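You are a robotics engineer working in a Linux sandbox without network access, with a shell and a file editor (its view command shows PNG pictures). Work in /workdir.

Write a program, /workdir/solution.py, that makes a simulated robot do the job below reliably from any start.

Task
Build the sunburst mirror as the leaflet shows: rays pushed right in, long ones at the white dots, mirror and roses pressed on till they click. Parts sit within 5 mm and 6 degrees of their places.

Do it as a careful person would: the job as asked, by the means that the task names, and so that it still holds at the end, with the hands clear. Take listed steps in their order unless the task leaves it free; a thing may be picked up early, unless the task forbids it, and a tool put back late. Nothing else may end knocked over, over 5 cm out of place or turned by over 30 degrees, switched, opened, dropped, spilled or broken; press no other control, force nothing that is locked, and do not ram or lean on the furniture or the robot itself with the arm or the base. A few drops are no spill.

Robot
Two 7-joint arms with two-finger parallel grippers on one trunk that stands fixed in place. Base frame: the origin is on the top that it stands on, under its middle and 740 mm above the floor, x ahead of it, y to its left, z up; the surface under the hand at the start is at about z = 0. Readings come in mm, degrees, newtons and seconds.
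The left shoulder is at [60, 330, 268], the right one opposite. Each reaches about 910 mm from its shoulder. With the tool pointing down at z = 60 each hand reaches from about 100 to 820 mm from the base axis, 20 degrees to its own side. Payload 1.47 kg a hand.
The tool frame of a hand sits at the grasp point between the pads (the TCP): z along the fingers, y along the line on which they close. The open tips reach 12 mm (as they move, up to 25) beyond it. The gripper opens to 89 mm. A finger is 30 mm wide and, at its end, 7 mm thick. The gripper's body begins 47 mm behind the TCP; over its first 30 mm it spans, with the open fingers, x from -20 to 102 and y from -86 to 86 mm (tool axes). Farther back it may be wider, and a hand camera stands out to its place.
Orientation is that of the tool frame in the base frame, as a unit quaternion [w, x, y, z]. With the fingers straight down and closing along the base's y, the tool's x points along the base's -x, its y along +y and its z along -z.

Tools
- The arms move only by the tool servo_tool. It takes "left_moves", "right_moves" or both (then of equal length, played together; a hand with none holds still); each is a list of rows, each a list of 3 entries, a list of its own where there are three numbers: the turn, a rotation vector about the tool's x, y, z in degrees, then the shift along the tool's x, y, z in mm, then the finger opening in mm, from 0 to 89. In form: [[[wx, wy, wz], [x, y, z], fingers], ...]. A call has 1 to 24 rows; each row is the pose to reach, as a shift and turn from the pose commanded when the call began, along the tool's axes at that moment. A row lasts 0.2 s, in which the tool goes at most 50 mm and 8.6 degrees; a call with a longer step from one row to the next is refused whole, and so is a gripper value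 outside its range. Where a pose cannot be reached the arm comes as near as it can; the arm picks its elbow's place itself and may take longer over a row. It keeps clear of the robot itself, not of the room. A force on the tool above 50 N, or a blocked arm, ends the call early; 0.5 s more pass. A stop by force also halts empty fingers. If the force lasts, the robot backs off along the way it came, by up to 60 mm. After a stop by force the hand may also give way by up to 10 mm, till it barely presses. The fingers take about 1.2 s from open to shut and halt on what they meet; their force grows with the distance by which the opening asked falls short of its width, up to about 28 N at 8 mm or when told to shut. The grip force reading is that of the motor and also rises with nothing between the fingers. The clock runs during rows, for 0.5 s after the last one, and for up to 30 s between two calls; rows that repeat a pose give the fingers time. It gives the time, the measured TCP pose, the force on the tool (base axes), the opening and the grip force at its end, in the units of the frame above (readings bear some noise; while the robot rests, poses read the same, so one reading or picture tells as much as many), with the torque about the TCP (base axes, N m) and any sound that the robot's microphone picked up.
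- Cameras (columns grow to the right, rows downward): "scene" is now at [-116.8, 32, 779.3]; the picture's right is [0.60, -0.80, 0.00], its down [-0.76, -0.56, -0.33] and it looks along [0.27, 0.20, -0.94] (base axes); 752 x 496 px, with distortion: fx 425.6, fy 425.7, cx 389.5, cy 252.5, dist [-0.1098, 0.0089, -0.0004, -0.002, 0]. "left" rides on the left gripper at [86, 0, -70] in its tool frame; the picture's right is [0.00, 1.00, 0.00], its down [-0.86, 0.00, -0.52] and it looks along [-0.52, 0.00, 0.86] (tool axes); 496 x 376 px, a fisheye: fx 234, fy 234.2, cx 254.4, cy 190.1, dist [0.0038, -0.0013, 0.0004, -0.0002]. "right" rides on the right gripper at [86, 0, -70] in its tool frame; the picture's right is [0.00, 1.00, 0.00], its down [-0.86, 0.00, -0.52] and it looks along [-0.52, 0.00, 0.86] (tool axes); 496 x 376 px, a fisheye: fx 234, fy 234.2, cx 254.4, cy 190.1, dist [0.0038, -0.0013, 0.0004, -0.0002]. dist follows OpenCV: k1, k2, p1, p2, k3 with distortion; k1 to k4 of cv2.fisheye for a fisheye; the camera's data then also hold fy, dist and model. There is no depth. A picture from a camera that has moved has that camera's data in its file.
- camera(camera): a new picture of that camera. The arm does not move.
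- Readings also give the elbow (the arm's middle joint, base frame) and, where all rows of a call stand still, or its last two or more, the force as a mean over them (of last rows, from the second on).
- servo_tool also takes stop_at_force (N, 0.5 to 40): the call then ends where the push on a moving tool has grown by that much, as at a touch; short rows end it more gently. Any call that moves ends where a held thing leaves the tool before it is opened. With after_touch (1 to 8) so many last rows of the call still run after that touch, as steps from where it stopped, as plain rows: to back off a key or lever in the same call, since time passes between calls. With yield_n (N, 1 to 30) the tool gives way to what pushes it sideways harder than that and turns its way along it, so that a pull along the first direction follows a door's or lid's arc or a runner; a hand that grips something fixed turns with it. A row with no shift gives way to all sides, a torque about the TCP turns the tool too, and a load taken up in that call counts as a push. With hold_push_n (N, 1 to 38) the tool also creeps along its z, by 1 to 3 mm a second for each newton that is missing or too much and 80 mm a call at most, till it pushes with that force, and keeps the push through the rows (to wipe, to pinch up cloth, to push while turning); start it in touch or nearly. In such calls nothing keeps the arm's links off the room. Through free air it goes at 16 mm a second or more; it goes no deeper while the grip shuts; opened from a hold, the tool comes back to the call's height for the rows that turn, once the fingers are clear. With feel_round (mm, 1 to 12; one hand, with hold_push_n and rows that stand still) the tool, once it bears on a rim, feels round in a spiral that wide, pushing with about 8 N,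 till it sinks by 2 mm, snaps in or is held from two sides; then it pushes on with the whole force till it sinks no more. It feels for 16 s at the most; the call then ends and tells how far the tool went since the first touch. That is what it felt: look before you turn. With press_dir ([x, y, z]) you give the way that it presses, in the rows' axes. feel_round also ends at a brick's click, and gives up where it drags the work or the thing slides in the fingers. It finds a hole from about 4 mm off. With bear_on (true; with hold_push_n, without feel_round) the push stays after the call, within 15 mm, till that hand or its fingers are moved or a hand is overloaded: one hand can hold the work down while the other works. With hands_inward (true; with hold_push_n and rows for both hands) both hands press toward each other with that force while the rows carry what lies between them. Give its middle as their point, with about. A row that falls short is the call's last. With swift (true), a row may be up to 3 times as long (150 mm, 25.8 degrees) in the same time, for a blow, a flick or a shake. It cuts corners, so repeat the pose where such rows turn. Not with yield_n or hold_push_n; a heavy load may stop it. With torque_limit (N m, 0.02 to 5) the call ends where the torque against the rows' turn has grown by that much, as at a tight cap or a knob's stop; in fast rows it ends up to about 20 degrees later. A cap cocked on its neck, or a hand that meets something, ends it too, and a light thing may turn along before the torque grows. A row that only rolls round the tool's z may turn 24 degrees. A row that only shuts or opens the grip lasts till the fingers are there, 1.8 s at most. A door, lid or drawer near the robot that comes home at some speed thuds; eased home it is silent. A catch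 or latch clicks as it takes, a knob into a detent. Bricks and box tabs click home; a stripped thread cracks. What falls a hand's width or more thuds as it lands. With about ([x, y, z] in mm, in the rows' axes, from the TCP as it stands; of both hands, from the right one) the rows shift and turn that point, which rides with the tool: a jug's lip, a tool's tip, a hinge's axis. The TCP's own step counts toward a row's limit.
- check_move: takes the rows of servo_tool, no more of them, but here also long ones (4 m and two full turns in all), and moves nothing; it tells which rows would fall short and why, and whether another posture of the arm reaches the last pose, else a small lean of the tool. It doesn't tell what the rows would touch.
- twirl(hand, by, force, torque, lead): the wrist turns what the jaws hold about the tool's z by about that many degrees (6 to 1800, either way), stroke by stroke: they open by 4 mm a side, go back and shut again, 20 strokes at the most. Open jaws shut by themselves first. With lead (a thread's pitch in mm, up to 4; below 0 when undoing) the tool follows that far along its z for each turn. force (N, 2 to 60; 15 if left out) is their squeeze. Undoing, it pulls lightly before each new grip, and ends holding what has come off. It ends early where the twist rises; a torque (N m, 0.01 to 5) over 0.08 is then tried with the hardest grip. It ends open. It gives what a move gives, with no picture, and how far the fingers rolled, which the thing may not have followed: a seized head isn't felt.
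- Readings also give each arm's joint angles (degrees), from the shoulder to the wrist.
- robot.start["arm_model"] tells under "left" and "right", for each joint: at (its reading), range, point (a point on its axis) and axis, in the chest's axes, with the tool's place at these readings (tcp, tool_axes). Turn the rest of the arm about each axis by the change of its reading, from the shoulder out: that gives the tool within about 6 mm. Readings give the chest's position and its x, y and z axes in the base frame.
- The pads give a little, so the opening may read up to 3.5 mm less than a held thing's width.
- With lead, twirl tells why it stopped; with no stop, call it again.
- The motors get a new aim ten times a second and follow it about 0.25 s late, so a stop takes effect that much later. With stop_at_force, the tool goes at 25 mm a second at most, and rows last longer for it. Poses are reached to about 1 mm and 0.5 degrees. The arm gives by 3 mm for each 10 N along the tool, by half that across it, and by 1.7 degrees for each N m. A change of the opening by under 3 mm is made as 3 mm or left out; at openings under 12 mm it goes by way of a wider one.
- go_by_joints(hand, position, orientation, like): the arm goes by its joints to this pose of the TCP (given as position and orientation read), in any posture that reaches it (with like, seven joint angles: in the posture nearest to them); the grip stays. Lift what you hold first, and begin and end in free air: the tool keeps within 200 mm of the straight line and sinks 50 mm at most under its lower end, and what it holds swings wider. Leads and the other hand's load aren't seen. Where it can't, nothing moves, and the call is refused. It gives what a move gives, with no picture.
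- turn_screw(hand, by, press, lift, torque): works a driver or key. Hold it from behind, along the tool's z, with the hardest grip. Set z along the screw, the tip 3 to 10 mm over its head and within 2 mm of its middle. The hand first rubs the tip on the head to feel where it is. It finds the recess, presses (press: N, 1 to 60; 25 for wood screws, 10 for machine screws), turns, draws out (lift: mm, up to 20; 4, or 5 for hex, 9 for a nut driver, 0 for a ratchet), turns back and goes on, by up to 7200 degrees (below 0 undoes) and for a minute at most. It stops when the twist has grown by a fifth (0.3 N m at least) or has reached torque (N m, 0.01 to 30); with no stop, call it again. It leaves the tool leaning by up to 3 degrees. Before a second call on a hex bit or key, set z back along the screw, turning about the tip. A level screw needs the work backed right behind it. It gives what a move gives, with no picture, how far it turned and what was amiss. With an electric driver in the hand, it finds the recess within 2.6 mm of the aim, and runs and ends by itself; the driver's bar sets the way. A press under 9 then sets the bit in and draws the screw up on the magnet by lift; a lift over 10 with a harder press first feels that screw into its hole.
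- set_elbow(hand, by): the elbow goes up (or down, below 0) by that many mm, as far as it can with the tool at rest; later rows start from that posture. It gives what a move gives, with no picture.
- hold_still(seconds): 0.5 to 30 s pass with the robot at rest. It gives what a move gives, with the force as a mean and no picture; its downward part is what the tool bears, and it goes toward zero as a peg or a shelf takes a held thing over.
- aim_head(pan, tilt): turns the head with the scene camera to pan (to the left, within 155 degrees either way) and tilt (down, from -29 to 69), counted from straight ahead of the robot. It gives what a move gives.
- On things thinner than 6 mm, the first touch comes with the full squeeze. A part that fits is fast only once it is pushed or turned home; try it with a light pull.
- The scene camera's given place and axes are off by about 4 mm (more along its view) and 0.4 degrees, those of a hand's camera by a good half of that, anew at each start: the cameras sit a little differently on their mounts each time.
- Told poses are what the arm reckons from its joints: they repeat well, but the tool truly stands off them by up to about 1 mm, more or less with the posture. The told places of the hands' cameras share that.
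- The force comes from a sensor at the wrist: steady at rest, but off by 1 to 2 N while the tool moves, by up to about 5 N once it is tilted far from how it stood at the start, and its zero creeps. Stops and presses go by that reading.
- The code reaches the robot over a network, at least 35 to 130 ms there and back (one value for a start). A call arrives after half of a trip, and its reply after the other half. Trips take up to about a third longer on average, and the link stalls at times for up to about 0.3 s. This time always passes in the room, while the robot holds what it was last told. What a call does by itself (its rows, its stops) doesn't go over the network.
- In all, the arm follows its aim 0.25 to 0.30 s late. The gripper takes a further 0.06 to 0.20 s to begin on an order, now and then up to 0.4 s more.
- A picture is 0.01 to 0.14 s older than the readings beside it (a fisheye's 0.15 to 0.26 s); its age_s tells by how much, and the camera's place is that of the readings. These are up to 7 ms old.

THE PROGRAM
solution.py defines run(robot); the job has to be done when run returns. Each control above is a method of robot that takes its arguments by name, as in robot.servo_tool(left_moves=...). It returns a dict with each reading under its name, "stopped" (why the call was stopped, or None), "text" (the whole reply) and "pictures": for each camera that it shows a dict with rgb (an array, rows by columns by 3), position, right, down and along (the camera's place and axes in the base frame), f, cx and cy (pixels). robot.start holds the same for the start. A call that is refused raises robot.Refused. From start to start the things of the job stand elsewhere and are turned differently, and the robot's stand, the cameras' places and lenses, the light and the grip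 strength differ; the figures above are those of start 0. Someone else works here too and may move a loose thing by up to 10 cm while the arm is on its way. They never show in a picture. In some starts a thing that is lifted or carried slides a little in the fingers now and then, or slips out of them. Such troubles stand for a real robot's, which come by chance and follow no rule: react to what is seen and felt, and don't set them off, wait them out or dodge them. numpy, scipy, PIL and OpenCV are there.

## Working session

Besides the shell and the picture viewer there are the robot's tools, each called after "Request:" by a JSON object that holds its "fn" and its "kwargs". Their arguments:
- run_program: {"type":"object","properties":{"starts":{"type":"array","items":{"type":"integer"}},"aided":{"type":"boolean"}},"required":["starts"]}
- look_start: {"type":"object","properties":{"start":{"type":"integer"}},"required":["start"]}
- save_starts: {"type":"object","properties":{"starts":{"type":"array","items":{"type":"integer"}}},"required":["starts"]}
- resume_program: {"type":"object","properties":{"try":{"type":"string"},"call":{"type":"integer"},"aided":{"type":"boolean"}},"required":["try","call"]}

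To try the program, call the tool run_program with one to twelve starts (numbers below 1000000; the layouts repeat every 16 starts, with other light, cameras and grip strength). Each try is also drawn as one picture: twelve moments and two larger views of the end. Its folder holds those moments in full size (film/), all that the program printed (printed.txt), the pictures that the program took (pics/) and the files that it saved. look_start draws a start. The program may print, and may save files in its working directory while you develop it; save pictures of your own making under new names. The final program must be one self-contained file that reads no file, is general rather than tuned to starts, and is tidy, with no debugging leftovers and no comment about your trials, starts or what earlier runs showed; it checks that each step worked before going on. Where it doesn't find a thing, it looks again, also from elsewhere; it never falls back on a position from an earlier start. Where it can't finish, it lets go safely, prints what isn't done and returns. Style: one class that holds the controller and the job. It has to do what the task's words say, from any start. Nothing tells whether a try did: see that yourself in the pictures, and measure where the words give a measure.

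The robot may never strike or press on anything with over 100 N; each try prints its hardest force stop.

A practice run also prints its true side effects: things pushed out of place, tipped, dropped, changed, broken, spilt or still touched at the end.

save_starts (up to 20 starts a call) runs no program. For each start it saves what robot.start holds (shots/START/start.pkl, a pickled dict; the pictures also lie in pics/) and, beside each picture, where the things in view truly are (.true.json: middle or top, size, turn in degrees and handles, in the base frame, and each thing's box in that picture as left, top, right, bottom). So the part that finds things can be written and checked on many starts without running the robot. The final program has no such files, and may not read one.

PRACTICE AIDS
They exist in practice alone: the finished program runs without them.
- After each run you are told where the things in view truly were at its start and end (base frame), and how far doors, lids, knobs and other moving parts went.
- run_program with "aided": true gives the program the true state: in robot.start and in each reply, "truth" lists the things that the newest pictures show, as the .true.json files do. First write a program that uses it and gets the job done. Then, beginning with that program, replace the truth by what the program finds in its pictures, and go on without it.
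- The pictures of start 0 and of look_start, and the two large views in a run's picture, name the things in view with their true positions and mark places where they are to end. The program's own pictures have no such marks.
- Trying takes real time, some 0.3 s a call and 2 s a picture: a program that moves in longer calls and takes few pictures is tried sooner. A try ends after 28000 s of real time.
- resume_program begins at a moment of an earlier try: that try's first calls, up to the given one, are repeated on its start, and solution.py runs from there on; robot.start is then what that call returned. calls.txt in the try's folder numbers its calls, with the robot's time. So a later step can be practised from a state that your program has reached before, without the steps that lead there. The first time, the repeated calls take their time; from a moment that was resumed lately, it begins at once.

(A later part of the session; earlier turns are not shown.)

```bash
cd /workdir; cat src/20_vision.py
```

```text
# ---------------------------------------------------------------- pictures

def ramp(values, none, full):
    return np.clip((values - none) / (full - none), 0, 1)


def blur(image, sigma):
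    return cv2.GaussianBlur(image.astype(np.float32), (0, 0), sigma)


def read_picture(picture):
    """A picture's camera, and maps from 0 to 1 of the kit's colours, judged against the table's."""
    left, _, right = np.linalg.svd(np.array([picture["right"], picture["down"], picture["along"]]).T)
    levels = np.log(blur(picture["rgb"], 0.7) + 8)
    light, red, blue = levels[..., 1], levels[..., 0] - levels[..., 1], levels[..., 2] - levels[..., 1]
    cloth = (red + blue > 0.2) & (np.abs(red - blue) < 0.2) & (light > 4)
    if cloth.sum() > 2000:
        red, blue = red - np.median(red[cloth]) + 0.14, blue - np.median(blue[cloth]) + 0.16
        light = light - np.median(light[cloth])
    else:
        light = light - 4.8
    neutral = ramp(red + blue, 0.2, 0.12) * ramp(blue, -0.3, -0.2)
    return Record(
        eye=np.array(picture["position"], float), axes=left @ right, fisheye=picture["model"] == "fisheye",
        focal=np.array([picture["f"], picture["fy"]]), middle=np.array([picture["cx"], picture["cy"]]),
        dist=np.array(picture["dist"], float), rgb=picture["rgb"], light=light,
        lit=(ndimage.minimum_filter(light, 5) > -2.1).astype(np.float32),
        table=ramp(red + blue, 0.13, 0.21) * ramp(red, 0.32, 0.26) * ramp(light, -1.5, -1.2),
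        yellow=-blue, gold=ramp(blue, -0.25, -0.5) * ramp(red, 0.02, 0.1),
        pink=ramp(red, 0.5, 0.66) * ramp(blue, -0.05, 0.05) * ramp(light + red, -0.25, -0.05),
        rose=ramp(red, 0.22, 0.32) * ramp(red, 0.72, 0.62) * ramp(blue, -0.16, -0.06) * ramp(light, 0.2, 0),
        petal=ramp(red - blue, 0.1, 0.2) * ramp(red, 0.72, 0.62) * ramp(blue, -0.16, -0.06),
        green=ramp(red, 0.04, -0.08) * ramp(blue, -0.08, -0.2),
        dark=neutral * ramp(light, 0.15, -0.1), white=neutral * ramp(light, 0.05, 0.35))


def project(view, points):
    """Pixels of points; far off the picture for those that the lens doesn't see."""
    x, y, z = np.moveaxis((points - view.eye) @ view.axes, -1, 0)
    k, off_axis = view.dist, np.hypot(x, y) + 1e-9
    angle = np.arctan2(off_axis, z)
    if view.fisheye:
        scale = angle * np.polyval([*k[3::-1], 1], angle ** 2) / off_axis
        u, v = x * scale, y * scale
    else:
        x, y = x / np.maximum(z, 1), y / np.maximum(z, 1)
        r2 = x * x + y * y
        scale = 1 + r2 * (k[0] + r2 * (k[1] + r2 * k[4]))
        u = x * scale + 2 * k[2] * x * y + k[3] * (r2 + 2 * x * x)
        v = y * scale + 2 * k[3] * x * y + k[2] * (r2 + 2 * y * y)
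    pixels = np.stack([u, v], -1) * view.focal + view.middle
    return np.where((angle < (1.05 if view.fisheye else 0.9))[..., None], pixels, -999.0)


def sample(view, image, points):
    """An image's values where it shows these points, zero where it doesn't."""
    pixels = project(view, points)
    return ndimage.map_coordinates(image, [pixels[..., 1], pixels[..., 0]], order=1, output=np.float32)


def along_sight(view, point, z):
    """The point at height z that the camera sees in line with the given one."""
    return view.eye + (point - view.eye) * (z - view.eye[2]) / (point[2] - view.eye[2])


def level_grid(centre, half, step):
    """Points at the centre's height that cover a rectangle round it."""
    x, y = (np.arange(-(h // step), h // step + 1) * step for h in np.broadcast_to(half, 2))
    return centre + np.stack(np.meshgrid(x, y, [0.0], indexing="ij"), -1)[:, :, 0]


def peaks(score, grid, least, size, most=40):
    """The places of a score map's local maxima, the best first."""
    rows, columns = np.nonzero((score == ndimage.maximum_filter(score, size)) & (score > least))
    return [grid[rows[i], columns[i]] for i in np.argsort(-score[rows, columns])[:most]]


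def ring_mean(image, step, inner, outer):
    distance = norm(level_grid(np.zeros(3), outer, step))
    kernel = ((distance >= inner) & (distance <= outer)).astype(np.float32)
    return cv2.filter2D(image, -1, kernel / kernel.sum(), borderType=cv2.BORDER_CONSTANT)


def find_table(views):
    """The table's rectangle, with a map of where any camera saw its bare top. Near views set its edges."""
    grid = level_grid(np.array([100.0, 0, 0]), (800, 1300), 4.0)
    votes = np.array([sample(view, ndimage.grey_opening(view.table, 5), grid) for view in views])
    weights = np.array([sample(view, view.lit, grid) / norm(grid - view.eye) ** 4 for view in views])
    bare = votes.max(0) > 0.5
    labels, _ = ndimage.label(ndimage.binary_opening(bare, iterations=4))
    top = (labels == np.bincount(labels[labels > 0]).argmax()) & ((weights * (votes - 0.4)).sum(0) > 0)
    top = grid[ndimage.binary_opening(top, iterations=3)]
    yaw = wrap(cv2.minAreaRect(top[:, :2].astype(np.float32))[2], 90)
    low, high = np.percentile(top @ turn(2, yaw), [0.15, 99.85], axis=0)
    return Record(centre=turn(2, yaw) @ (low + high) / 2, half=(high - low)[:2] / 2, yaw=yaw,
                  grid=grid, bare=bare.astype(np.float32))


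def bare_at(table, points):
    cells = (points - table.grid[0, 0])[..., :2] / 4.0
    return ndimage.map_coordinates(table.bare, np.moveaxis(cells, -1, 0), order=1)


def find_leaflet(table):
    """The middle of the leaflet's front foot and the way to its back, from the table it covers."""
    half = LEAFLET.width / 2
    edge = [((0, side, 0), (1, 0, 0)) for side in np.linspace(25 - half, half - 25, 20)]
    edge += [((far, end * half, 0), (0, -end, 0)) for far in np.linspace(25, 125, 6) for end in (1, -1)]
    places, inward = np.array(edge).transpose(1, 0, 2)

    def best_fit(feet, yaws, gaps):
        gaps, fits = np.concatenate([gaps, np.negative(gaps)]), []
        for yaw in yaws:
            probes = (places + gaps[:, None, None] * inward) @ turn(2, yaw).T
            score = -2 * (bare_at(table, feet[:, None, None] + probes).mean(2) * np.sign(gaps)).mean(1)
            fits.append(Record(score=score.max(), foot=feet[score.argmax()], yaw=yaw))
        return max(fits, key=lambda fit: fit.score)

    covered = ring_mean((1 - table.bare) * (table_inset(table, table.grid) > 0), 4.0, 0, 90)
    middle = np.median(table.grid[covered > 0.95 * covered.max()], 0)
    back = turn(2, table.yaw)[:, table.half.argmin()]
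    back = back * np.sign(back @ (middle - table.centre))
    rough = best_fit(level_grid(middle - back * LEAFLET.depth / 2, 140, 10.0).reshape(-1, 3),
                     yaw_of(back) + np.arange(-40, 41, 4), [8, 16, 24])
    leaflet = best_fit(level_grid(rough.foot, 24, 2.0).reshape(-1, 3), rough.yaw + np.arange(-4, 4.1, 0.5), [2, 6])
    return Record(foot=leaflet.foot - 5 * heading(leaflet.yaw), yaw=leaflet.yaw, to_wall=back)


def find_vase(views, near):
    """The foot of a glass vase near this point, from the dark ring of its mouth; or None."""
    grid, ways = level_grid(at_height(near, VASE.height), 90, 1.5).reshape(-1, 3), heading(np.arange(0, 360, 22.5))
    score = np.zeros(len(grid))
    for view in views:
        inner, rim, outer = (sample(view, view.light, grid[:, None] + (VASE.mouth + off) * ways) for off in (-6, 0, 6))
        score = np.maximum(score, np.percentile(np.minimum(inner, outer) - rim, 25, axis=1))
    return at_height(grid[score.argmax()], 0) if score.max() > 0.06 else None


def find_tall_things(views, table, leaflet, slabs):
    """Middles and radii of other things on the table. Glass shows as table that is nowhere plain."""
    grid = table.grid[::2, ::2]
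    standing = (table_inset(table, grid) > 50) & (leaflet_distance(leaflet, grid) > 110)
    standing &= slab_distance(slabs, grid) > 110
    for view in views:
        rough = blur(np.abs(blur(view.light, 0.8) - blur(view.light, 2.5)), 2)
        if (view.table > 0.5).sum() > 2000:
            plain = (view.table > 0.5) & (rough < 1.5 * np.median(rough[view.table > 0.5]) + 0.001)
            plain = ndimage.binary_erosion(plain, iterations=4).astype(np.float32)
            for z in (0, 20, 45, 70):
                standing &= sample(view, plain, grid + z * UP) < 0.5
    labels, count = ndimage.label(ndimage.binary_opening(standing))
    things = []
    for blob in (grid[labels == label] for label in range(1, count + 1)):
        if len(blob) >= 12:
            vase, radius = find_vase(views, blob.mean(0)), np.clip(8 * np.sqrt(len(blob) / np.pi) + 30, 70, 105)
            things.append((blob.mean(0), radius) if vase is None else (vase, VASE.radius))
    return things


def open_grid(view, scene, z):
    """Points over the table at height z, and which of them the view shows clear of the leaflet."""
    grid = level_grid(at_height(scene.table.centre, z), np.abs(turn(2, scene.table.yaw)[:2, :2]) @ scene.table.half + 60, 2.0)
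    coarse = grid[::4, ::4]
    seen = (sample(view, view.lit, coarse) > 0.9) & (norm(coarse - view.eye) < 2.8 * view.focal[0])
    seen &= norm(coarse - view.eye) < 1.9 * (view.eye[2] - z)
    for height in np.arange(z, min(LEAFLET.height, view.eye[2]), 16):
        share = (height - z) / (view.eye[2] - z)
        seen &= leaflet_distance(scene.leaflet, coarse + share * (view.eye - coarse)) > 8
    return grid, seen.repeat(4, 0).repeat(4, 1)[:grid.shape[0], :grid.shape[1]]


def sighting(view, kind, at, score, **more):
    """A part as one view shows it; nearer views tell its place better."""
    return Record(kind=kind, at=at, score=score * (1 if view.fisheye else 0.4), weight=score / norm(at - view.eye) ** 2, **more)


def spot_rays(view, scene, kind):
    """Rays, each as its tip and the way to its head: a head's colour with a gold rod of the right length."""
    ray = RAYS[kind]
    grid, seen = open_grid(view, scene, 15.0)
    colour = getattr(view, ray.colour)
    gold, ways = blur(view.gold, 0.6), heading(np.arange(0, 360, 1.5))[:, None]
    across = np.cross(ways, UP)
    rod = ways * np.linspace(ray.head_at - ray.rod + 6, ray.head_at - 10, 24)[:, None]
    beyond = ways * np.array([-28, -24, -20, -16, *(ray.head_at + np.array([14, 18, 22, 26]))])[:, None]
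    heads = sample(view, colour, grid)
    found = []
    for head in peaks((ring_mean(heads, 2.0, 0, 7) - 0.7 * ring_mean(heads, 2.0, 14, 18)) * seen, grid, 0.25, 7):
        along = sample(view, gold, head + rod)
        beside = np.mean([sample(view, gold, head + rod + side * across) for side in (11, -11)], (0, 2))
        ends = sample(view, gold, head + beyond).reshape(-1, 2, 4).mean(2).max(1)
        fit = along.reshape(-1, 3, 8).mean(2).min(1) - beside - ends - sample(view, view.gold, head[None])
        if kind == "short":
            fit -= sample(view, view.pink, head + beyond).max(1)
        best = fit.argmax()
        if fit[best] > 0.35:
            near = np.clip(fit - 0.8 * fit[best], 0, None) * (ways[:, 0] @ ways[best, 0] > 0.98)
            way = heading(yaw_of(near @ ways[:, 0]))
            found.append(sighting(view, kind, head + ray.head_at * way, fit[best], axis=-way))
    return found


def spot_roses(view, scene):
    """Roses: dark petals if they stand, a green socket beside bright petals if they have fallen over."""
    grid, seen = open_grid(view, scene, 19.0)
    dark, bright, green, buds = (sample(view, image, grid) for image in (view.rose, view.petal, view.green, view.pink))
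    standing = ring_mean(dark, 2.0, 0, 16) - ring_mean(dark, 2.0, 24, 30)
    fallen = ring_mean(bright + green, 2.0, 0, 16) - ring_mean(bright + green, 2.0, 24, 30)
    score = np.maximum(standing, np.minimum(fallen, 6 * ring_mean(green, 2.0, 0, 22))) - 3 * ring_mean(buds, 2.0, 0, 16)
    score *= seen & (table_inset(scene.table, grid) > 0)
    return [sighting(view, "rose", at_height(at, 0), 1.0, yaw=0.0, axis=UP) for at in peaks(score, grid, 0.4, 15)]


def spot_mirror(view, scene):
    """The mirror: a disc that hides the table, with gold on its rim and none inside."""
    grid, seen = open_grid(view, scene, 5.0)
    gold, table = sample(view, view.gold, grid), sample(view, view.table, grid)
    score = ring_mean(table, 2.0, 34, 40) - 2 * ring_mean(table, 2.0, 0, 29)
    score -= 3 * ring_mean(gold + sample(view, view.rose, grid), 2.0, 0, 18)
    score *= seen & (ring_mean(gold, 2.0, 23, 31) > 0.03) & (table_inset(scene.table, grid) > 0)
    return [sighting(view, "mirror", at_height(at, 0), 1.0, yaw=0.0) for at in peaks(score, grid, 0.55, 21)]


def spot_hub(view, scene):
    """The hub: a dark disc with six bright dots. Its yaw is that of a dot."""
    grid, seen = open_grid(view, scene, DOT_Z)
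    light = sample(view, view.light, grid)
    dark = sample(view, view.dark * view.lit, grid)
    dots = np.clip(blur(light, 1) - ndimage.grey_opening(blur(light, 1), 7), 0, 0.5) * 2
    dots = ndimage.maximum_filter(dots * (1 - ring_mean(sample(view, view.gold, grid), 2.0, 0, 5)), 2)
    likely = seen & (ring_mean(dark, 2.0, 34, 64) > 0.4) & (table_inset(scene.table, grid) > 0)
    cells = np.argwhere(likely & (ring_mean(sample(view, view.table, grid), 2.0, 34, 62) < 0.1))
    if not len(cells):
        return []
    yaws = np.arange(0, 360, 2.0)
    ring = cells[:, None] + 31 + np.rint(heading(yaws)[:, :2] * DOT_RING / 2).astype(int)
    round_ring = np.pad(dots, 31)[ring[..., 0], ring[..., 1]].reshape(-1, 6, 30)
    between_roses = round_ring.reshape(-1, 3, 2, 30).min(1).max(1)
    score = np.maximum(np.sort(round_ring, 1)[:, 1:4].mean(1), 0.65 * between_roses) - round_ring.mean((1, 2))[:, None]
    cell, turned = np.unravel_index(score.argmax(), score.shape)
    if score[cell, turned] < 0.3:
        return []
    best = cells[(score[:, turned] > 0.9 * score.max()) & (norm(cells - cells[cell]) < 6)]
    return [sighting(view, "hub", at_height(grid[tuple(best.T)].mean(0), 0), score.max(), yaw=yaws[turned])]


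def spot(view, scene, kind):
    if kind in RAYS:
        return spot_rays(view, scene, kind)
    return {"hub": spot_hub, "mirror": spot_mirror, "rose": spot_roses}[kind](view, scene)


def merge_sightings(sightings):
    """One record for each part, the best attested first."""
    parts = []
    for seen in sorted(sightings, key=lambda seen: -seen.weight):
        same = [part for part in parts if norm((middle_of(part) - middle_of(seen))[:2]) < 22]
        if same:
            same[0].score += seen.score
        else:
            parts.append(Record(**vars(seen)))
    return sorted(parts, key=lambda part: -part.score)


def find_dots(view, hub):
    """The white dots of a roughly known hub that no rose hides: their angles on it, and where they are seen."""
    angles, places = [], []
    for angle in range(0, 360, 60):
        grid = level_grid(hub.at + DOT_RING * heading(hub.yaw + angle) + DOT_Z * UP, 12, 0.4)
        if sample(view, view.rose, grid[15:-15, 15:-15]).mean() > 0.2:
            continue
        light = np.exp(2.2 * sample(view, view.light, grid))
        contrast = ring_mean(light, 0.4, 0, 3.2) / (ring_mean(light, 0.4, 4.8, 6) + 1e-3)
        dot = grid.reshape(-1, 3)[(contrast * (norm(grid - grid.mean((0, 1))) < 5.5)).argmax()]
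        for _ in range(3):
            distance = norm(grid - dot)
            bright, dim = np.median(light[distance < 2.5]), np.median(light[(distance > 5.5) & (distance < 7)])
            weight = ramp((light - dim) / max(bright - dim, 1e-3), 0.25, 0.55) * (distance < 5.6)
            dot = np.tensordot(weight + 1e-9, grid, 2) / (weight + 1e-9).sum()
        spread = np.linalg.eigvalsh(np.cov((grid - dot).reshape(-1, 3)[:, :2].T, aweights=weight.ravel() + 1e-9))
        if bright > 1.8 * dim and 1.8 < spread[0] and spread[1] < min(8, 2.2 * spread[0]):
            angles.append(angle)
            places.append(dot)
    return np.array(angles, float), np.reshape(places, (-1, 3))


def fit_dots(view, hub, yaw_near):
    """The exact place of a roughly known hub, or None. Its yaw is that of the dot nearest to the yaw given."""
    angles, dots = find_dots(view, hub)
    while len(dots) >= 2:
        model = np.c_[np.ones(len(dots)), np.exp(1j * np.radians(angles))]
        centre, spoke = np.linalg.lstsq(model, dots @ (1, 1j, 0), rcond=None)[0]
        misfit = np.abs(model @ (centre, spoke) - dots @ (1, 1j, 0))
        if len(dots) == 2:
            misfit[:] = abs(centre - hub.at @ (1, 1j, 0)) / 4
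        if misfit.max() < min(2 * np.median(misfit) + 0.4, 0.4 * len(dots), 2.0):
            yaw = yaw_near + wrap(np.angle(spoke, deg=True) - yaw_near, 60)
            return Record(kind="hub", at=np.array([centre.real, centre.imag, 0]), yaw=yaw, pixels=project(view, dots),
                          angles=angles + np.angle(spoke, deg=True) - yaw, misfit=misfit.max())
        angles, dots = angles[misfit < misfit.max()], dots[misfit < misfit.max()]
    return None


def measure_hub(view, scene, known):
    """The hub's exact place from its dots, where it was last known or wherever it shows; or None."""
    fits = [fit_dots(view, guess, known.yaw) for guess in (known, *spot_hub(view, scene))]
    return max(filter(None, fits), key=lambda fit: len(fit.angles) - fit.misfit, default=None)


def peg_angles(view, hub):
    """The angles on the hub of the three dots at which the roses' pegs stand."""
    pegs = hub.at + PEG_RING * heading(hub.yaw + np.arange(0, 360, 60)) + (PEG_TOP - 2) * UP
    wood = np.maximum(ramp(view.yellow, 0, 0.3), view.rose)
    seen = sample(view, wood, pegs[:, None, None] + level_grid(np.zeros(3), 2, 1.0)).mean((1, 2))
    return range(60 if np.median(seen[1::2]) > np.median(seen[::2]) else 0, 360, 120)


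def remount(view, mount):
    """The view with its camera shifted (mm) and turned (degrees) along the camera's own axes."""
    return Record(**{**vars(view), "eye": view.eye + view.axes @ mount[:3],
                     "axes": view.axes @ Rotation.from_rotvec(mount[3:], degrees=True).as_matrix()})


def fit_mount(views, hubs):
    """How a hand's camera truly sits: the shift and turn under which all its views of the hub agree."""
    def misfit(guess):
        errors = [guess[:3] / (2.5, 2.5, 5), guess[3:6] / 0.3, guess[9:] / 0.3]
        for view, hub, wobble in zip(views, hubs, guess[9:].reshape(-1, 3)):
            dots = at_height(guess[6:8], DOT_Z) + wobble + DOT_RING * heading(guess[8] + hub.angles)
            errors.append((project(remount(view, guess[:6]), dots) - hub.pixels).ravel() / 0.3)
        return np.concatenate(errors)

    start = np.concatenate([np.zeros(6), hubs[0].at[:2], [hubs[0].yaw], np.zeros(3 * len(views))])
    return least_squares(misfit, start, loss="soft_l1", f_scale=2.0).x[:6]


def falling_edge(stations, values, level):
    """Where the values first sink below the level, or None if they start there or never do."""
    first = np.argmax(values < level)
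    if first == 0:
        return None
    return np.interp(level, values[[first, first - 1]], stations[[first, first - 1]])


def rod_end(view, start, way, reach):
    """How far from a point on a gold rod its gold ends in the given direction, or None."""
    stations = np.arange(0, reach, 0.25)
    across = np.cross(way, start - view.eye)
    line = start + stations[:, None] * way
    tint = np.mean([sample(view, view.yellow, line + side * across / norm(across)) for side in (-1.5, 0, 1.5)], 0)
    rod = np.median(tint[:24])
    end = falling_edge(stations, tint, 0.6 * rod) if rod > 0.3 else None
    if end is None or end > reach - 4:
        return None
    beyond = np.median(tint[(stations > end + 1.5) & (stations < end + 4)])
    near = stations > end - 3
    return falling_edge(stations[near], tint[near], (rod + beyond) / 2) or end


def centre_on_rod(view, part, first):
    """The ray moved sideways onto the gold of its rod from that far along it on, or None."""
    stations, sides = np.arange(first, RAYS[part.kind].rod - 5, 2.0), np.arange(-11, 11.1, 0.5)
    for _ in range(2):
        across = heading(yaw_of(part.axis) + 90)
        tint = sample(view, view.yellow, part.at + stations[:, None, None] * part.axis + sides[:, None] * across)
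        gold = ramp(tint / max(np.median(tint.max(1)), 0.45), 0.55, 0.8)
        middle = gold @ sides / (gold.sum(1) + 1e-6)
        stray = (gold * (np.abs(sides - middle[:, None]) > 6.5)).sum(1)
        clean = (gold.sum(1) > 5) & (stray < 0.12 * gold.sum(1))
        if clean.sum() < 0.3 * len(stations):
            return None
        offset, slope = least_squares(lambda line: line[0] + line[1] * stations[clean] - middle[clean],
                                      [0, 0], loss="soft_l1", f_scale=0.3).x
        axis = part.axis + slope * across
        part = Record(kind=part.kind, at=part.at + offset * across, axis=axis / norm(axis))
    return part


def tip_shift(view, part):
    """How much farther along its axis the ray's tip is seen than it should be, or None."""
    end = rod_end(view, part.at + 20 * part.axis, -part.axis, 44)
    sight = part.at - view.eye
    end_face = ROD_RADIUS * abs(sight @ part.axis) / norm(np.cross(sight, part.axis))
    return None if end is None else 20 - end + end_face


def head_shift(view, part):
    """How much farther along its axis the ray's head is seen than it should be, or None."""
    ray = RAYS[part.kind]
    head = part.at + ray.head_at * part.axis
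    if part.kind == "short":
        end = rod_end(view, part.at + (ray.rod - 20) * part.axis, part.axis, 54)
        lean = (view.eye - head) @ part.axis / norm(view.eye - head)
        lean = lean / np.sqrt(1 - lean ** 2)
        hidden = ray.head_radius * np.hypot(1, lean) if lean > 0.58 else 6.9 + ROD_RADIUS * lean
        return None if end is None else ray.rod - 20 + end + hidden - ray.head_at
    grid = head + level_grid(np.zeros(3), (44, 12), 0.5) @ turn(2, yaw_of(part.axis)).T
    pink = sample(view, view.pink, grid)
    return (np.tensordot(pink, grid, 2) / pink.sum() - head) @ part.axis if pink.sum() / 4 > 150 else None


def measure_ray(view, seen, heights):
    """A loose ray's exact place, or None. Its seeming length tells which pair of heights its tip and head are at."""
    ray, lies = RAYS[seen.kind], []
    for pair in heights:
        tip, head = (along_sight(view, end, z) for end, z in zip((seen.at, seen.at + ray.head_at * seen.axis), pair))
        lie = centre_on_rod(view, Record(kind=seen.kind, at=tip, axis=(head - tip) / norm(head - tip)), 10)
        at_tip, at_head = (tip_shift(view, lie), head_shift(view, lie)) if lie else (None, None)
        if at_tip is not None:
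            lies.append(Record(kind=lie.kind, at=lie.at + at_tip * lie.axis, axis=lie.axis,
                               misfit=9.0 if at_head is None else at_head - at_tip))
    return min(lies, key=lambda lie: abs(lie.misfit), default=None)


def measure_mirror(view, near):
    """The exact place of a level mirror near this point, from its ring of gold beads; or None."""
    ways = heading(np.arange(0, 360, 4))
    for half, step in ((14, 1.0), (1.5, 0.25)):
        grid = level_grid(near, half, step).reshape(-1, 3)
        beads, glass = (sample(view, view.gold, grid[:, None] + BEAD_Z * UP + radius * ways).mean(1)
                        for radius in (BEAD_RING, BEAD_RING - 3))
        near = grid[(beads - glass).argmax()]
    return near if (beads - glass).max() > 0.3 else None


def blob_centre(view, image, near, radius):
    """The middle of the patch that an image shows round a point, at that point's height, and the patch's area."""
    for _ in range(4):
        grid = level_grid(near, radius, 0.5)
        weight = sample(view, image, grid) * (norm(grid - near) < radius) + 1e-9
        near = np.tensordot(weight, grid, 2) / weight.sum()
    return near, weight.sum() / 4


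def match_rose(view, centre, axis):
    """How badly two balls, for the petals and the socket of a rose with this axis, match the colours round a centre."""
    grid = level_grid(centre, 36, 1.5).reshape(-1, 3)
    sights = (grid - view.eye) / norm(grid - view.eye)[:, None]
    balls = centre - view.eye + np.outer([0, -19], axis)
    for _ in range(2):
        chords = np.array([[15.0], [9.0]]) ** 2 - norm(np.cross(balls[:, None], sights)) ** 2
        depths = np.where(chords > 0, balls @ sights.T - np.sqrt(np.abs(chords)), np.inf)
        shown = (chords > 0) & (depths == depths.min(0))
        balls = balls + centre - grid[shown.any(0)].mean(0)
    misfit = np.abs(shown - np.stack([sample(view, view.petal, grid), sample(view, view.green, grid)])).sum(1) @ (1, 2)
    at = along_sight(view, view.eye + balls[0], FALLEN_Z) - ROUND["rose"].waist * UP
    return Record(at=at, axis=axis, misfit=misfit)


def measure_rose(view, near):
    """The exact place and the axis of a rose, upright or fallen, near this point; or None."""
    centre, area = blob_centre(view, view.petal + view.green, at_height(near, 16), 30)
    if area < 450:
        return None
    if blob_centre(view, view.green, centre, 30)[1] > 50:
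        fits = [match_rose(view, centre, turn(2, yaw) @ turn(1, tilt) @ UP)
                for tilt in (66, 105, 125, 145, 165) for yaw in range(0, 360, 10)]
        fallen = min(fits, key=lambda fit: fit.misfit)
        if fallen.misfit < 0.7 * match_rose(view, centre, UP).misfit:
            return fallen
    return Record(at=at_height(blob_centre(view, view.rose, at_height(near, PETALS_Z), 23)[0], 0), axis=UP)


def measure_socket(view, near):
    """The exact place of a held rose, from the edge of its green socket that faces the camera; or None."""
    stations, way = np.arange(18, -4, -0.25), heading(yaw_of(view.eye - near))
    green = sample(view, view.green, near + stations[:, None] * way)
    edge = falling_edge(stations, 1 - green, 0.5) if green.sum() > 8 else None
    return None if edge is None else near + (edge - SOCKET_RADIUS) * way


def find_racks(table, rays):
    """For each kind of ray that lies side by side, the rails of its rack as slabs."""
    rails = {}
    for kind, shape in RAYS.items():
        own = [ray for ray in rays if ray.kind == kind]
        rows = [[other for other in own if other.axis @ ray.axis > 0.99 and abs((other.at - ray.at) @ ray.axis) < 22
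                 and norm(other.at - ray.at) < 5.5 * RACK_PITCH] for ray in own]
        row = max(rows, key=len, default=[])
        if len(row) < 3:
            continue
        axis = heading(yaw_of(np.mean([ray.axis for ray in row], 0)))
        across = np.cross(UP, axis)
        places = np.array([ray.at @ across for ray in row])
        gaps = 5 - round(np.ptp(places) / RACK_PITCH)
        start = axis * np.median([ray.at @ axis for ray in row]) + across * (places.min() + places.max()) / 2
        lines = start + np.multiply.outer(shape.rails, axis)[:, None] + np.linspace(-114, 114, 40)[:, None] * across
        lines = min((lines + (gap - gaps / 2) * RACK_PITCH * across for gap in range(max(gaps, 0) + 1)),
                    key=lambda moved: bare_at(table, moved).mean())
        rails[kind] = [(line[0, :2], line[-1, :2], 7.0, RACK_Z) for line in lines]
        rails[kind] += [(*lines[:, end, :2], 7.0, 6.0) for end in (0, -1)]
    return rails


def in_clear_view(view, point):
    """Whether a hand's camera sees the point steeply from above, well clear of the fingers."""
    right, down, along = (point - view.eye) @ view.axes / norm(point - view.eye)
    return -0.9 < down / along < 0.12 and abs(right) < 0.6 and (view.eye - point)[2] > 0.82 * norm(view.eye - point)


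def measure_fit(view, seat):
    """How far the ray at this seat stands out and its middle aside; zeros for a mirror or rose; None for no part."""
    if seat.kind == "rose":
        return (0, 0) if sample(view, view.rose, level_grid(seat.at + 20 * UP, 9, 1.0)).mean() > 0.4 else None
    if seat.kind == "mirror":
        return (0, 0) if sample(view, view.gold, seat.at + 9 * UP + 26.5 * heading(np.arange(360))).mean() > 0.25 else None
    ray = RAYS[seat.kind]
    lying = Record(kind=seat.kind, at=seat.at, axis=seat.axis + (ray.head_radius - HOLE_Z) / ray.head_at * UP)
    lying = centre_on_rod(view, lying, HOLE_DEPTH + 10)
    gap = head_shift(view, lying) if lying and norm(lying.at - seat.at) < 5 else None
    if gap is None or not -6 < gap + ray.glare < LANE - 1:
        return None
    return gap + ray.glare, (middle_of(lying) - middle_of(seat)) @ np.cross(UP, seat.axis)
```

```bash
cd /workdir; sed -n 1,520p src/30_class.py
```

```text
class SunburstBuilder:
    """The controller and the job. A step that doesn't work raises RuntimeError and is tried anew."""

    def __init__(self, robot):
        self.robot = robot
        self.state = dict(robot.start)
        self.random = np.random.default_rng(1)
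        self.opening = dict.fromkeys(HANDS, 89.0)
        self.aim = {hand: self.position(hand) for hand in HANDS}
        self.mounts = {}
        self.uncalibrated = list(HANDS)
        self.stages_begun = [STAGES[0]]
        self.scene = None
        self.hub = None
        self.site = None
        self.slack = 30.0
        self.last_goal = None
        self.shunned = []
        self.loose = []
        self.held = None
        self.clicked = False
        self.places = [Record(kind=kind, angle=angle, filled=False, home=False, gap=0.0)
                       for kind, angles in (("long", range(0, 360, 60)), ("short", range(30, 360, 60)),
                                            ("mirror", [0]), ("rose", range(0, 360, 120))) for angle in angles]

    # ------------------------------------------------------------ readings and plain moves

    def drive(self, hand, aim, control, /, **arguments):
        """Runs a control that takes a tool to aim and keeps its readings. Tells whether it ended at a touch."""
        self.state = getattr(self.robot, control)(**arguments)
        stopped, short = bool(self.state["stopped"]), "out of reach" in self.state["text"]
        self.aim[hand] = self.position(hand) if stopped or short else aim
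        heard = [line for line in self.state["text"].splitlines() if line.startswith("heard")]
        self.clicked |= any("snap" in line or "click" in line for line in heard)
        if self.held and not self.grips(self.held.hand):
            kind, self.held = self.held.part.kind, None
            raise RuntimeError(f"a part ({kind}) slipped out of the fingers")
        if stopped and "stop_at_force" not in arguments or short and norm(self.position(hand) - aim) > 3:
            raise RuntimeError(f"the {hand} arm did not get there")
        return stopped

    def position(self, hand):
        return np.array(self.state[f"{hand}_position"], float)

    def axes(self, hand):
        return Rotation.from_quat(np.roll(self.state[f"{hand}_orientation"], -1)).as_matrix()

    def joints(self, hand):
        return np.array(self.state[f"{hand}_joint angles"], float)

    def width(self, hand):
        return self.state[f"{hand}_grip_width"]

    def force(self, hand):
        return np.array(self.state.get(f"{hand}_mean force", self.state[f"{hand}_ft_force"]), float)

    def grips(self, hand):
        return self.width(hand) > 3 and self.state[f"{hand}_grip_force"] > 3

    def move(self, hand, *points, axes=None, pace=25.0, rest=0, **options):
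        """Takes the tool straight through these points, at most pace mm a row, and rests for some rows."""
        start, start_axes = self.aim[hand], self.axes(hand)
        twist = Rotation.from_matrix(start_axes.T @ (start_axes if axes is None else axes)).as_rotvec(degrees=True)
        legs = list(zip([start, *points], points))
        pace = max(pace, sum(norm(end - begin) for begin, end in legs) / (24 - rest - len(legs)))
        least = norm(twist) / 8 / len(legs)
        track = [point for begin, end in legs
                 for point in np.linspace(begin, end, int(max(norm(end - begin) / pace, least)) + 2)[1:]]
        rows = [[(twist * (i + 1) / len(track)).tolist(), ((point - start) @ start_axes).tolist(), self.opening[hand]]
                for i, point in enumerate(track)]
        return self.drive(hand, points[-1], "servo_tool", **{f"{hand}_moves": rows + rows[-1:] * rest}, **options)

    def feel(self, hand, point):
        """Takes the tool gently to a point close by and gives the force on it at rest."""
        self.move(hand, point, pace=3, rest=3)
        return self.force(hand)

    def set_fingers(self, hand, opening):
        if opening != self.opening[hand]:
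            self.opening[hand] = float(opening)
            self.move(hand, self.aim[hand])

    def look(self, camera):
        view = read_picture(self.robot.camera(camera=camera)["pictures"][camera])
        return remount(view, self.mounts.get(camera, np.zeros(6)))

    # ------------------------------------------------------------ what stands where

    def seated(self, place, hub=None):
        """The part that belongs at this place of the hub, as it sits there."""
        hub = hub or self.hub
        way = heading(hub.yaw + place.angle)
        if place.kind in RAYS:
            return Record(kind=place.kind, at=hub.at + HOLE_BOTTOM * way + HOLE_Z * UP, axis=way)
        return Record(kind=place.kind, at=hub.at + PEG_RING * way * (place.kind == "rose") + HUB_TOP * UP,
                      yaw=hub.yaw + place.angle, axis=UP)

    def fitted(self):
        return [self.seated(place) for place in self.places if place.filled]

    def fixed_slabs(self):
        feet = [(np.zeros(2), np.zeros(2), 52.0, 40.0)]
        for base in SHOULDER.values():
            feet += [(base[:2], base[:2], 64.0, 14.0), (base[:2], base[:2] - (75, 0), 24.0, 70.0)]
        return sum(self.scene.racks.values(), feet)

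    def slabs(self, without=None):
        """Outlines of all that stands low on the table."""
        parts = [self.hub, *self.loose, *self.fitted()]
        slabs = [slab for part in parts if part is not without for slab in outline(part)]
        if without is not self.hub:
            pegs = self.hub.at + PEG_RING * heading(self.hub.yaw + np.arange(0, 360, 60))
            slabs += [(peg[:2], peg[:2], 3.0, PEG_TOP) for peg in pegs]
        return slabs + self.fixed_slabs()

    def free_room(self, slabs):
        """A function that tells how far points on the table are from these slabs and all tall things."""
        grid = self.scene.table.grid
        tall = [(at[:2], at[:2], radius, 0) for at, radius in self.scene.tall]
        room = np.min([slab_distance(slabs + tall, grid), leaflet_distance(self.scene.leaflet, grid), self.to_wall(grid)], 0)
        return lambda points: ndimage.map_coordinates(room, np.moveaxis((points - grid[0, 0])[..., :2] / 4, -1, 0), order=1)

    def to_wall(self, points):
        return self.scene.table.half.min() - (points - self.scene.table.centre) @ self.scene.leaflet.to_wall

    def clearances(self, hand, joints, balls, other_joints=PARKED):
        """For each posture, what is to spare toward the arms, tall things, leaflet, wall, ground and joint ends."""
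        centres = place_balls(hand, joints, balls)
        to_arms = arm_clearance(hand, centres, balls, other_joints)
        things = [ball for capsule in MAST_CAPSULES for ball in capsule_balls(*capsule)]
        things += [ball for at, radius in self.scene.tall for ball in capsule_balls(at, at + 135 * UP, radius)]
        things = np.array([*things, (*at_height(SHOULDER[hand] - (70, 0, 0), 40), 30)])
        moving = balls.link >= 1
        centres, size, arm = centres[:, moving], (balls.radius + balls.gap)[moving], balls.gap[moving] > 10
        ground = np.interp(table_inset(self.scene.table, centres), [-260, -110], [300, 25])
        return np.stack([to_arms,
                         ((all_distances(centres, things[:, :3]) - things[:, 3]).min(2) - size).min(1),
                         (leaflet_distance(self.scene.leaflet, centres) - size - 4 * arm).min(1),
                         (self.to_wall(centres) - size).min(1),
                         3 * (centres[..., 2] - size - ground)[:, arm].min(1),
                         2 * joint_room(np.atleast_2d(joints))], 1)

    # ------------------------------------------------------------ planning and travelling

    def plan_reach(self, hand, path, axes, balls, side=None):
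        """The best posture at the path's end from which the tool can move all along the path, or None."""
        joints = inverse_kinematics(hand, path[0], axes)
        spare = np.full((len(joints), 6), 1000.0)
        for i, point in enumerate(path):
            if not len(joints):
                return None
            before = joints
            for share in (0.33, 0.67, 1.0) if i else ():
                joints = follow(hand, joints, path[i - 1] + share * (point - path[i - 1]), axes)
            spare = np.minimum(spare, self.clearances(hand, joints, balls))
            cost = 30 * np.exp(-np.maximum(spare, -12) / 16).sum(1) + 0.03 * np.abs(joints[:, [2, 4]]).sum(1)
            cost += 0.015 * np.abs(joints - self.joints(hand)).sum(1) + 20 * (joints[:, 5] < 0)
            good = (spare > -LEEWAY).all(1) & (np.abs(joints[:, 5]) > 10) & (side is None or wrist_side(joints) == side)
            good &= (norm(forward_kinematics(hand, joints)[0][:, -1] - point) < 1) & (np.abs(joints - before).max(1) < 45)
            keep = [k for k in np.argsort(cost) if good[k]][:12]
            joints, spare, cost = joints[keep], spare[keep], cost[keep]
        if not len(joints):
            return None
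        failures = sum(goal.hand == hand and norm(goal.position - path[-1]) < 20 and norm(goal.axes - axes).max() < 0.15
                       for goal in self.shunned)
        return Record(hand=hand, joints=joints[0], cost=cost[0] + 40 * failures, path=path, axes=axes, balls=balls)

    def plan_grasp(self, hand, part, style, slabs, hub=None):
        """A plan to take a part or to put it there; with a hub, to fit it after a look at that hub."""
        pose = grasp_pose(part, style)
        if pose is None:
            return None
        position, axes = pose
        opening = KIT[part.kind].width + 10 if hub else KIT[part.kind].opening
        gap = finger_gap(slabs, position, axes, opening)
        if gap < 1:
            return None
        path = [position, position + 12 * UP - 62 * axes[:, 2]]
        if hub:
            out = position + LANE * part.axis if part.kind in RAYS else position
            sight = axes @ (-0.26, 0, 0.97)
            eye = hub.at + HUB_TOP * UP + sight * (position[2] + 135) / sight[2]
            path = [position, out, out + 76 * UP, eye - axes @ CAMERA_AT]
        load = part_balls(part)
        load[:, :3] = (load[:, :3] - position) @ axes
        balls = arm_balls(hand, opening if hub else max(opening, 44), load)
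        plan = self.plan_reach(hand, path, axes, balls, 0 if hub else None)
        if plan:
            plan.style, plan.cost = style, plan.cost + style.cost + 25 * np.exp(-gap / 3)
        return plan

    def plan_grasps(self, part, slabs, hands=HANDS, hub=None, plain=True):
        """The best plan for each hand and family of grasps that is worth having."""
        plans = {}
        for hand in hands:
            if norm((middle_of(part) - SHOULDER[hand])[:2]) > 900:
                continue
            for style in grasp_styles(part):
                key = hand, style.family if plain else None
                if (style.plain or not plain) and (key not in plans or style.cost + 8 < plans[key].cost):
                    plan = self.plan_grasp(hand, part, style, slabs, hub)
                    if plan and (key not in plans or plan.cost < plans[key].cost):
                        plans[key] = plan
        return plans

    def plan_route(self, hand, goal, direct):
        """Postures that lead to the goal with all clear between them, a load kept low and over the table."""
        start, other = self.joints(hand), self.joints(HANDS[hand == "left"])
        load = self.held.balls if self.held and self.held.hand == hand else ()
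        balls = arm_balls(hand, max(self.width(hand), self.opening[hand]), load)

        def spare(joints, ceiling):
            centres = place_balls(hand, joints, balls)
            limits = [(centres[..., 2] - balls.radius)[:, balls.link == 6].min(1) - SAFE_Z + 15]
            if len(load):
                middle = centres[:, -len(load):].mean(1)
                limits += [ceiling - middle[:, 2], table_inset(self.scene.table, middle) / 3,
                           2 * (joints[:, 5] * np.sign(start[5]) - 6)]
                if self.held.part is self.hub:
                    upright = forward_kinematics(hand, joints)[1][:, -1, 2] @ self.held.axes[2]
                    limits.append(45 - 3 * np.degrees(np.arccos(np.minimum(upright, 1))))
            return np.column_stack([self.clearances(hand, joints, balls, other), *limits])

        for margin, ceiling, rounds in ((15, 170, 12), (12, 240, 16), (6, 420, 24), (0, 900, 60)):
            ends = spare(np.array([start, goal]), ceiling)

            def clear(joints):
                away = np.abs(joints[:, None] - [start, goal]).max(2)
                wanted = np.minimum(margin, (ends - 3 + 0.15 * away[..., None]).min(1))
                return (spare(joints, ceiling) >= wanted).all(1)

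            def steady(joints):
                origins, frames = forward_kinematics(hand, joints)
                level = np.c_[origins[:, -1, :2], np.clip(origins[:, -1, 2], 125, ceiling)]
                return follow(hand, joints, level, tool_down(yaw_of(frames[:, -1, :, 0])))

            route = find_route(start, goal, clear, steady, self.random, rounds, direct)
            if route:
                return route
        raise RuntimeError(f"the {hand} arm has no clear way")

    def swing(self, hand, goal, splits=5):
        """Turns the joints straight to the goal, in pieces short enough for go_by_joints."""
        start = self.joints(hand)
        origins, frames = forward_kinematics(hand, np.linspace(start, goal, 15))
        track = origins[:, -1]
        bulge, sag = segment_distance(track, track[0], track[-1]).max(), track[[0, -1], 2].min() - track[:, 2].min()
        if bulge < 120 and sag < 30:
            orientation = np.roll(Rotation.from_matrix(frames[-1, -1]).as_quat(), 1)
            try:
                self.drive(hand, track[-1], "go_by_joints", hand=hand, position=track[-1].tolist(),
                           orientation=orientation.tolist(), like=goal.tolist())
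                return
            except self.robot.Refused:
                if not splits or np.abs(goal - start).max() < 20:
                    raise
        if not splits:
            raise RuntimeError(f"the {hand} arm doesn't take the postures asked of it")
        self.swing(hand, (start + goal) / 2, splits - 1)
        self.swing(hand, goal, splits - 1)

    def travel(self, hand, goal):
        """Brings an arm into a posture, after the other has made room; by a detour if a way is refused."""
        other = HANDS[hand == "left"]
        if goal is not PARKED and norm(self.position(other) - forward_kinematics(other, PARKED)[0][0, -1]) > 10:
            self.travel(other, PARKED)
        origins, frames = forward_kinematics(hand, goal)
        self.last_goal = Record(hand=hand, position=origins[0, -1], axes=frames[0, -1])
        for attempt in range(5):
            try:
                for via in self.plan_route(hand, goal, direct=not attempt):
                    self.swing(hand, via)
                return
            except self.robot.Refused:
                continue
        raise RuntimeError(f"all ways of the {hand} arm were refused")

    def view_from_above(self, target, height, hands, yaw, sight):
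        """A hand's picture from that height, with the target along sight in the tool's axes; or None."""
        plans = []
        for lean in (0, 20, 40):
            for hand in hands:
                outward = turn(2, yaw_of(target - SHOULDER[hand]))
                for spin in range(-180, 180, 30):
                    axes = outward @ turn(1, -lean) @ outward.T @ tool_down(yaw + spin)
                    eye = target + axes @ sight * height / min(axes[2] @ sight, -0.7)
                    plan = self.plan_reach(hand, [eye - axes @ CAMERA_AT], axes, arm_balls(hand, 89))
                    if plan and plan.path[0][2] > SAFE_Z + 45 and axes[2] @ sight < -0.65:
                        plan.cost += 0.3 * abs(spin)
                        plans.append(plan)
            if plans:
                plan = min(plans, key=lambda plan: plan.cost)
                self.travel(plan.hand, plan.joints)
                self.set_fingers(plan.hand, 89)
                return self.look(plan.hand)
        return None

    # ------------------------------------------------------------ finding things

    def survey(self):
        """Pictures of the whole table from both hands, held high, and from the head; each time from elsewhere."""
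        views, offset = [], self.random.uniform(-42, 0) if self.scene else 0
        go = self.travel if self.scene else self.swing
        for hand in HANDS:
            for azimuth in np.array([30, -17, -64, -111]) + offset:
                posture = np.array([azimuth, *SURVEYING])
                if not self.scene or self.clearances(hand, posture, arm_balls(hand, 89)).min() > 30:
                    go(hand, posture)
                    self.set_fingers(hand, 89)
                    views.append(self.look(hand))
            go(hand, PARKED)
        for pan in (-75, 0, 75):
            self.robot.aim_head(pan=pan + wrap(2 * offset, 84), tilt=68)
            views.append(self.look("scene"))
        return views

    def explore(self):
        """Finds the parts; the first time also the table, the leaflet, the racks and whatever else stands about."""
        for hand in () if self.scene else HANDS:
            azimuth = yaw_of(self.position(hand) - SHOULDER[hand]) * JOINT_SIGN[hand][0]
            self.move(hand, at_height(self.position(hand), 400), pace=40)
            self.swing(hand, np.array([azimuth, *SURVEYING]))
        views = self.survey()
        if not self.scene:
            table = find_table(views)
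            self.scene = Record(table=table, leaflet=find_leaflet(table), racks={}, tall=[])
        self.loose = []
        hubs = self.search(views, "hub", 1)
        if not hubs:
            raise RuntimeError("the hub was not found")
        if self.hub:
            hubs[0].yaw = self.hub.yaw + wrap(hubs[0].yaw - self.hub.yaw, 60)
        self.hub = hubs[0]
        if self.site and hub_shift(self.hub, self.site) < 200:
            self.inspect([place for place in self.places if place.kind in self.stages_begun])
        for kind in STAGES:
            self.loose += self.search(views, kind, sum(place.kind == kind and not place.filled for place in self.places))
        if not self.site:
            self.scene.racks = find_racks(self.scene.table, self.loose)
            self.note_tall_things(views)
        self.snap_to_racks()

    def measure_racks(self):
        """Takes the racks' exact places from a close look at the rays in them."""
        for kind in self.scene.racks:
            rays = [ray for ray in self.loose if ray.kind == kind and self.is_racked(ray)]
            view = rays and self.view_from_above(np.mean([middle_of(ray) for ray in rays], 0), 220, HANDS,
                                                 yaw_of(-rays[0].axis), (-0.3, 0, 0.95))
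            if view:
                rays = [measure_ray(view, seen, [(RACK_Z, RACK_Z)]) for seen in spot_rays(view, self.scene, kind)]
                self.scene.racks.update(find_racks(self.scene.table, list(filter(None, rays))))
        self.snap_to_racks()

    def note_tall_things(self, views):
        """Finds what else stands on the table, with a closer look at whatever is not made out."""
        self.scene.tall = find_tall_things(views, self.scene.table, self.scene.leaflet, self.slabs())
        closer = [self.view_from_above(at + 100 * UP, 370, HANDS, yaw_of(at), (-0.4, 0, 0.92))
                  for at, radius in self.scene.tall if radius > VASE.radius]
        if any(closer):
            self.scene.tall = find_tall_things([*views, *filter(None, closer)], self.scene.table, self.scene.leaflet, self.slabs())

    def search(self, views, kind, count):
        """So many loose parts of a kind. While any is missing, more views are added from elsewhere."""
        known = [slab for part in self.loose for slab in outline(part)]
        while count:
            parts = merge_sightings([seen for view in views for seen in spot(view, self.scene, kind)
                                     if np.median(slab_distance(known, part_balls(seen))) > 4
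                                     and not any(self.is_fitted(view, seen, place) for place in self.places)])
            if len(parts) >= count or len(views) > 30:
                return parts[:count]
            views += self.survey()
        return []

    def is_fitted(self, view, seen, place):
        """Whether a sighting is of the part that sits at this place of the hub."""
        if not place.filled or place.kind != seen.kind:
            return False
        part = self.seated(place)
        if seen.kind in RAYS:
            return seen.axis @ part.axis > 0.98 and norm((seen.at - part.at - place.gap * part.axis)[:2]) < 24
        return norm((along_sight(view, part.at + 19 * UP, 19) - seen.at)[:2]) < 24

    def calibrate(self, hand):
        """Finds how this hand's camera sits on its mount, from views all round the hub."""
        views, hubs = [], []
        for yaw, height, aside in ((-135, 170, 0.0), (-45, 260, 0.3), (45, 170, 0.0), (135, 260, -0.3), (135, 170, 0.3)):
            view = self.view_from_above(self.hub.at + HUB_TOP * UP, height, [hand], yaw_of(self.hub.at - SHOULDER[hand]) + yaw, (-0.4, aside, 0.92))
            hub = view and measure_hub(view, self.scene, self.hub)
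            if hub:
                if hubs and norm(hub.at - hubs[0].at) > 15:
                    raise RuntimeError("the hub has moved")
                views.append(view)
                hubs.append(hub)
        self.uncalibrated.remove(hand)
        if len(views) >= 3:
            self.mounts[hand] = fit_mount(views, hubs)
            self.see_hub(remount(views[-1], self.mounts[hand]))

    def see_hub(self, view):
        """Takes the hub's exact place from a view, and tells how far its rim has moved."""
        hub = measure_hub(view, self.scene, self.hub)
        if not hub:
            raise RuntimeError("the hub is not where it was")
        moved = norm(hub.at - self.hub.at) + abs(np.radians(hub.yaw - self.hub.yaw)) * HUB_RADIUS
        self.hub.at, self.hub.yaw = hub.at, hub.yaw
        return moved

    def see_part(self, view, part):
        """Takes a loose part's exact place from a view, and tells how far it has moved."""
        if part is self.hub:
            return self.see_hub(view)
        for guess in [*spot(view, self.scene, part.kind), part]:
            near = norm((middle_of(guess) - middle_of(part))[:2]) < (20 if self.is_racked(part) else 32)
            seen = near and self.measure(view, guess)
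            if seen:
                before = Record(**vars(part))
                vars(part).update(vars(seen))
                if self.is_racked(part):
                    self.align_rack(part)
                return norm(part_balls(part) - part_balls(before)).max()
        raise RuntimeError(f"a part ({part.kind}) is not where it was")

    def measure(self, view, guess):
        """The exact pose of a loose part that is roughly known, or None."""
        if guess.kind in RAYS:
            return measure_ray(view, guess, self.resting_heights(guess))
        if guess.kind == "rose":
            return measure_rose(view, guess.at)
        at = measure_mirror(view, guess.at)
        return None if at is None else Record(at=at)

    def rack_offset(self, ray):
        """The level shift that would bring a ray into the nearest notches of its rack."""
        start, end, *_ = self.scene.racks[ray.kind][0]
        axes = turn(2, yaw_of(end - start) - 90)
        along, across, _ = (at_height((start + end) / 2, 0) - ray.at - RAYS[ray.kind].rails[0] * ray.axis) @ axes
        return axes @ (along, wrap(across - RACK_PITCH / 2, RACK_PITCH), 0)

    def is_racked(self, part):
        if part.kind not in self.scene.racks:
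            return False
        crossings = part.at + np.multiply.outer(RAYS[part.kind].rails, part.axis)
        return all(slab_distance([rail], at) < 6 for rail, at in zip(self.scene.racks[part.kind], crossings))

    def align_rack(self, ray):
        """Takes a rack's place from a ray that was measured in it."""
        shift = self.rack_offset(ray)[:2]
        self.scene.racks[ray.kind] = [(start - shift, end - shift, *size)
                                      for start, end, *size in self.scene.racks[ray.kind]]
        self.snap_to_racks()

    def snap_to_racks(self):
        """Takes the racked rays' places, and the room on the table, from where the racks are known to be."""
        for ray in filter(self.is_racked, self.loose):
            ray.at = at_height(ray.at + self.rack_offset(ray), RACK_Z)
        self.scene.room = self.free_room(self.fixed_slabs())

    def resting_heights(self, ray):
        """The pairs of heights at which this loose ray's tip and head may lie."""
        racked, flat = (RACK_Z, RACK_Z), (ROD_RADIUS, RAYS[ray.kind].head_radius)
        if self.is_racked(ray):
            return [racked]
        near_rack = slab_distance(sum(self.scene.racks.values(), []), part_balls(ray)).min() < 10
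        return [flat, racked] if near_rack or ray.kind not in self.scene.racks else [flat]

    # ------------------------------------------------------------ choosing where to work

    def to_tall_things(self, points):
        """The level distance from all that stands higher than a carried part."""
        posts = [*self.scene.tall, *((at, 50) for at in SHOULDER.values())]
        things = [(at[:2], at[:2], radius, 0) for at, radius in posts] + [(np.array([-75, 0]), np.array([60, 0]), 30, 0)]
        return np.min([leaflet_distance(self.scene.leaflet, points + SAFE_Z * UP), self.to_wall(points),
                       slab_distance(things, points)], 0)

    def awkwardness(self, hand, points):
        """A quick guess at the cost of working at these points with the fingers down."""
        reach = norm((points - SHOULDER[hand])[..., :2])
        return (np.interp(reach, [150, 200, 260, 620, 720, 780], [120, 25, 0, 0, 30, 200])
                + np.interp(self.to_tall_things(points), [30, 70, 140], [200, 25, 0]))

    def working_ground(self):
        """The slabs that have to be free for the work that is left."""
        seats = [self.seated(place, self.site) for place in self.places[:12]]
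        ground = outline(self.site) + [slab for seat in seats for slab in lane(seat)]
        for i, step in enumerate(self.site.steps):
            if not step.place.filled and step.hub is not self.site:
                ground += outline(step.hub) + lane(self.seated(step.place, step.hub))
                ground += [slab for past in self.site.steps[:i] for slab in outline(self.seated(past.place, step.hub))]
        return ground

    def star_room(self, at, yaw):
        """For a hub at these points and this yaw: the mm to spare round each of its rays, and round their lanes."""
        def spare(slabs):
            return np.min([self.scene.room(at + at_height(point, 0)) - radius for start, end, radius, _ in slabs
                           for point in np.linspace(start, end, int(norm(end - start) / 12) + 1)], 0)

        rays, lanes = [], []
        for place in self.places[:12]:
            seat = self.seated(place, Record(at=np.zeros(3), yaw=yaw))
            head = at + seat.at + RAYS[place.kind].head_at * seat.axis
            rays.append(np.minimum(spare(outline(seat)), table_inset(self.scene.table, head) - 4))
            lanes.append(np.minimum(spare(lane(seat)), rays[-1]))
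        return np.array(rays), np.array(lanes)

    def guess_sites(self, at, yaw, least):
        """Those of these points where the star has so much room at this yaw, each with a quick guess at its cost."""
        at = at[(self.scene.room(at) > HUB_RADIUS) & (table_inset(self.scene.table, at) > 150)]
        rays, lanes = self.star_room(at, yaw)
        guess = 400 * np.exp(-rays.min(0) / 8) + np.interp(lanes, [-25, 4, 12, 30], [130, 60, 15, 0]).sum(0)
        for place in self.places[:12]:
            grip = at + (HOLE_BOTTOM + RAYS[place.kind].grip_at + LANE / 2) * heading(yaw + place.angle)
            guess += np.min([self.awkwardness(hand, grip) + self.relay_cost(hand, place.kind) for hand in HANDS], 0)
        return [Record(kind="hub", at=at[i], yaw=yaw, spare=rays[:, i].min(), guess=guess[i])
                for i in np.flatnonzero(rays.min(0) > least)]

    def choose_site(self):
        """The place and turn for the hub, with the steps in which the rays go in there."""
        grid = self.scene.table.grid[::2, ::2]
```

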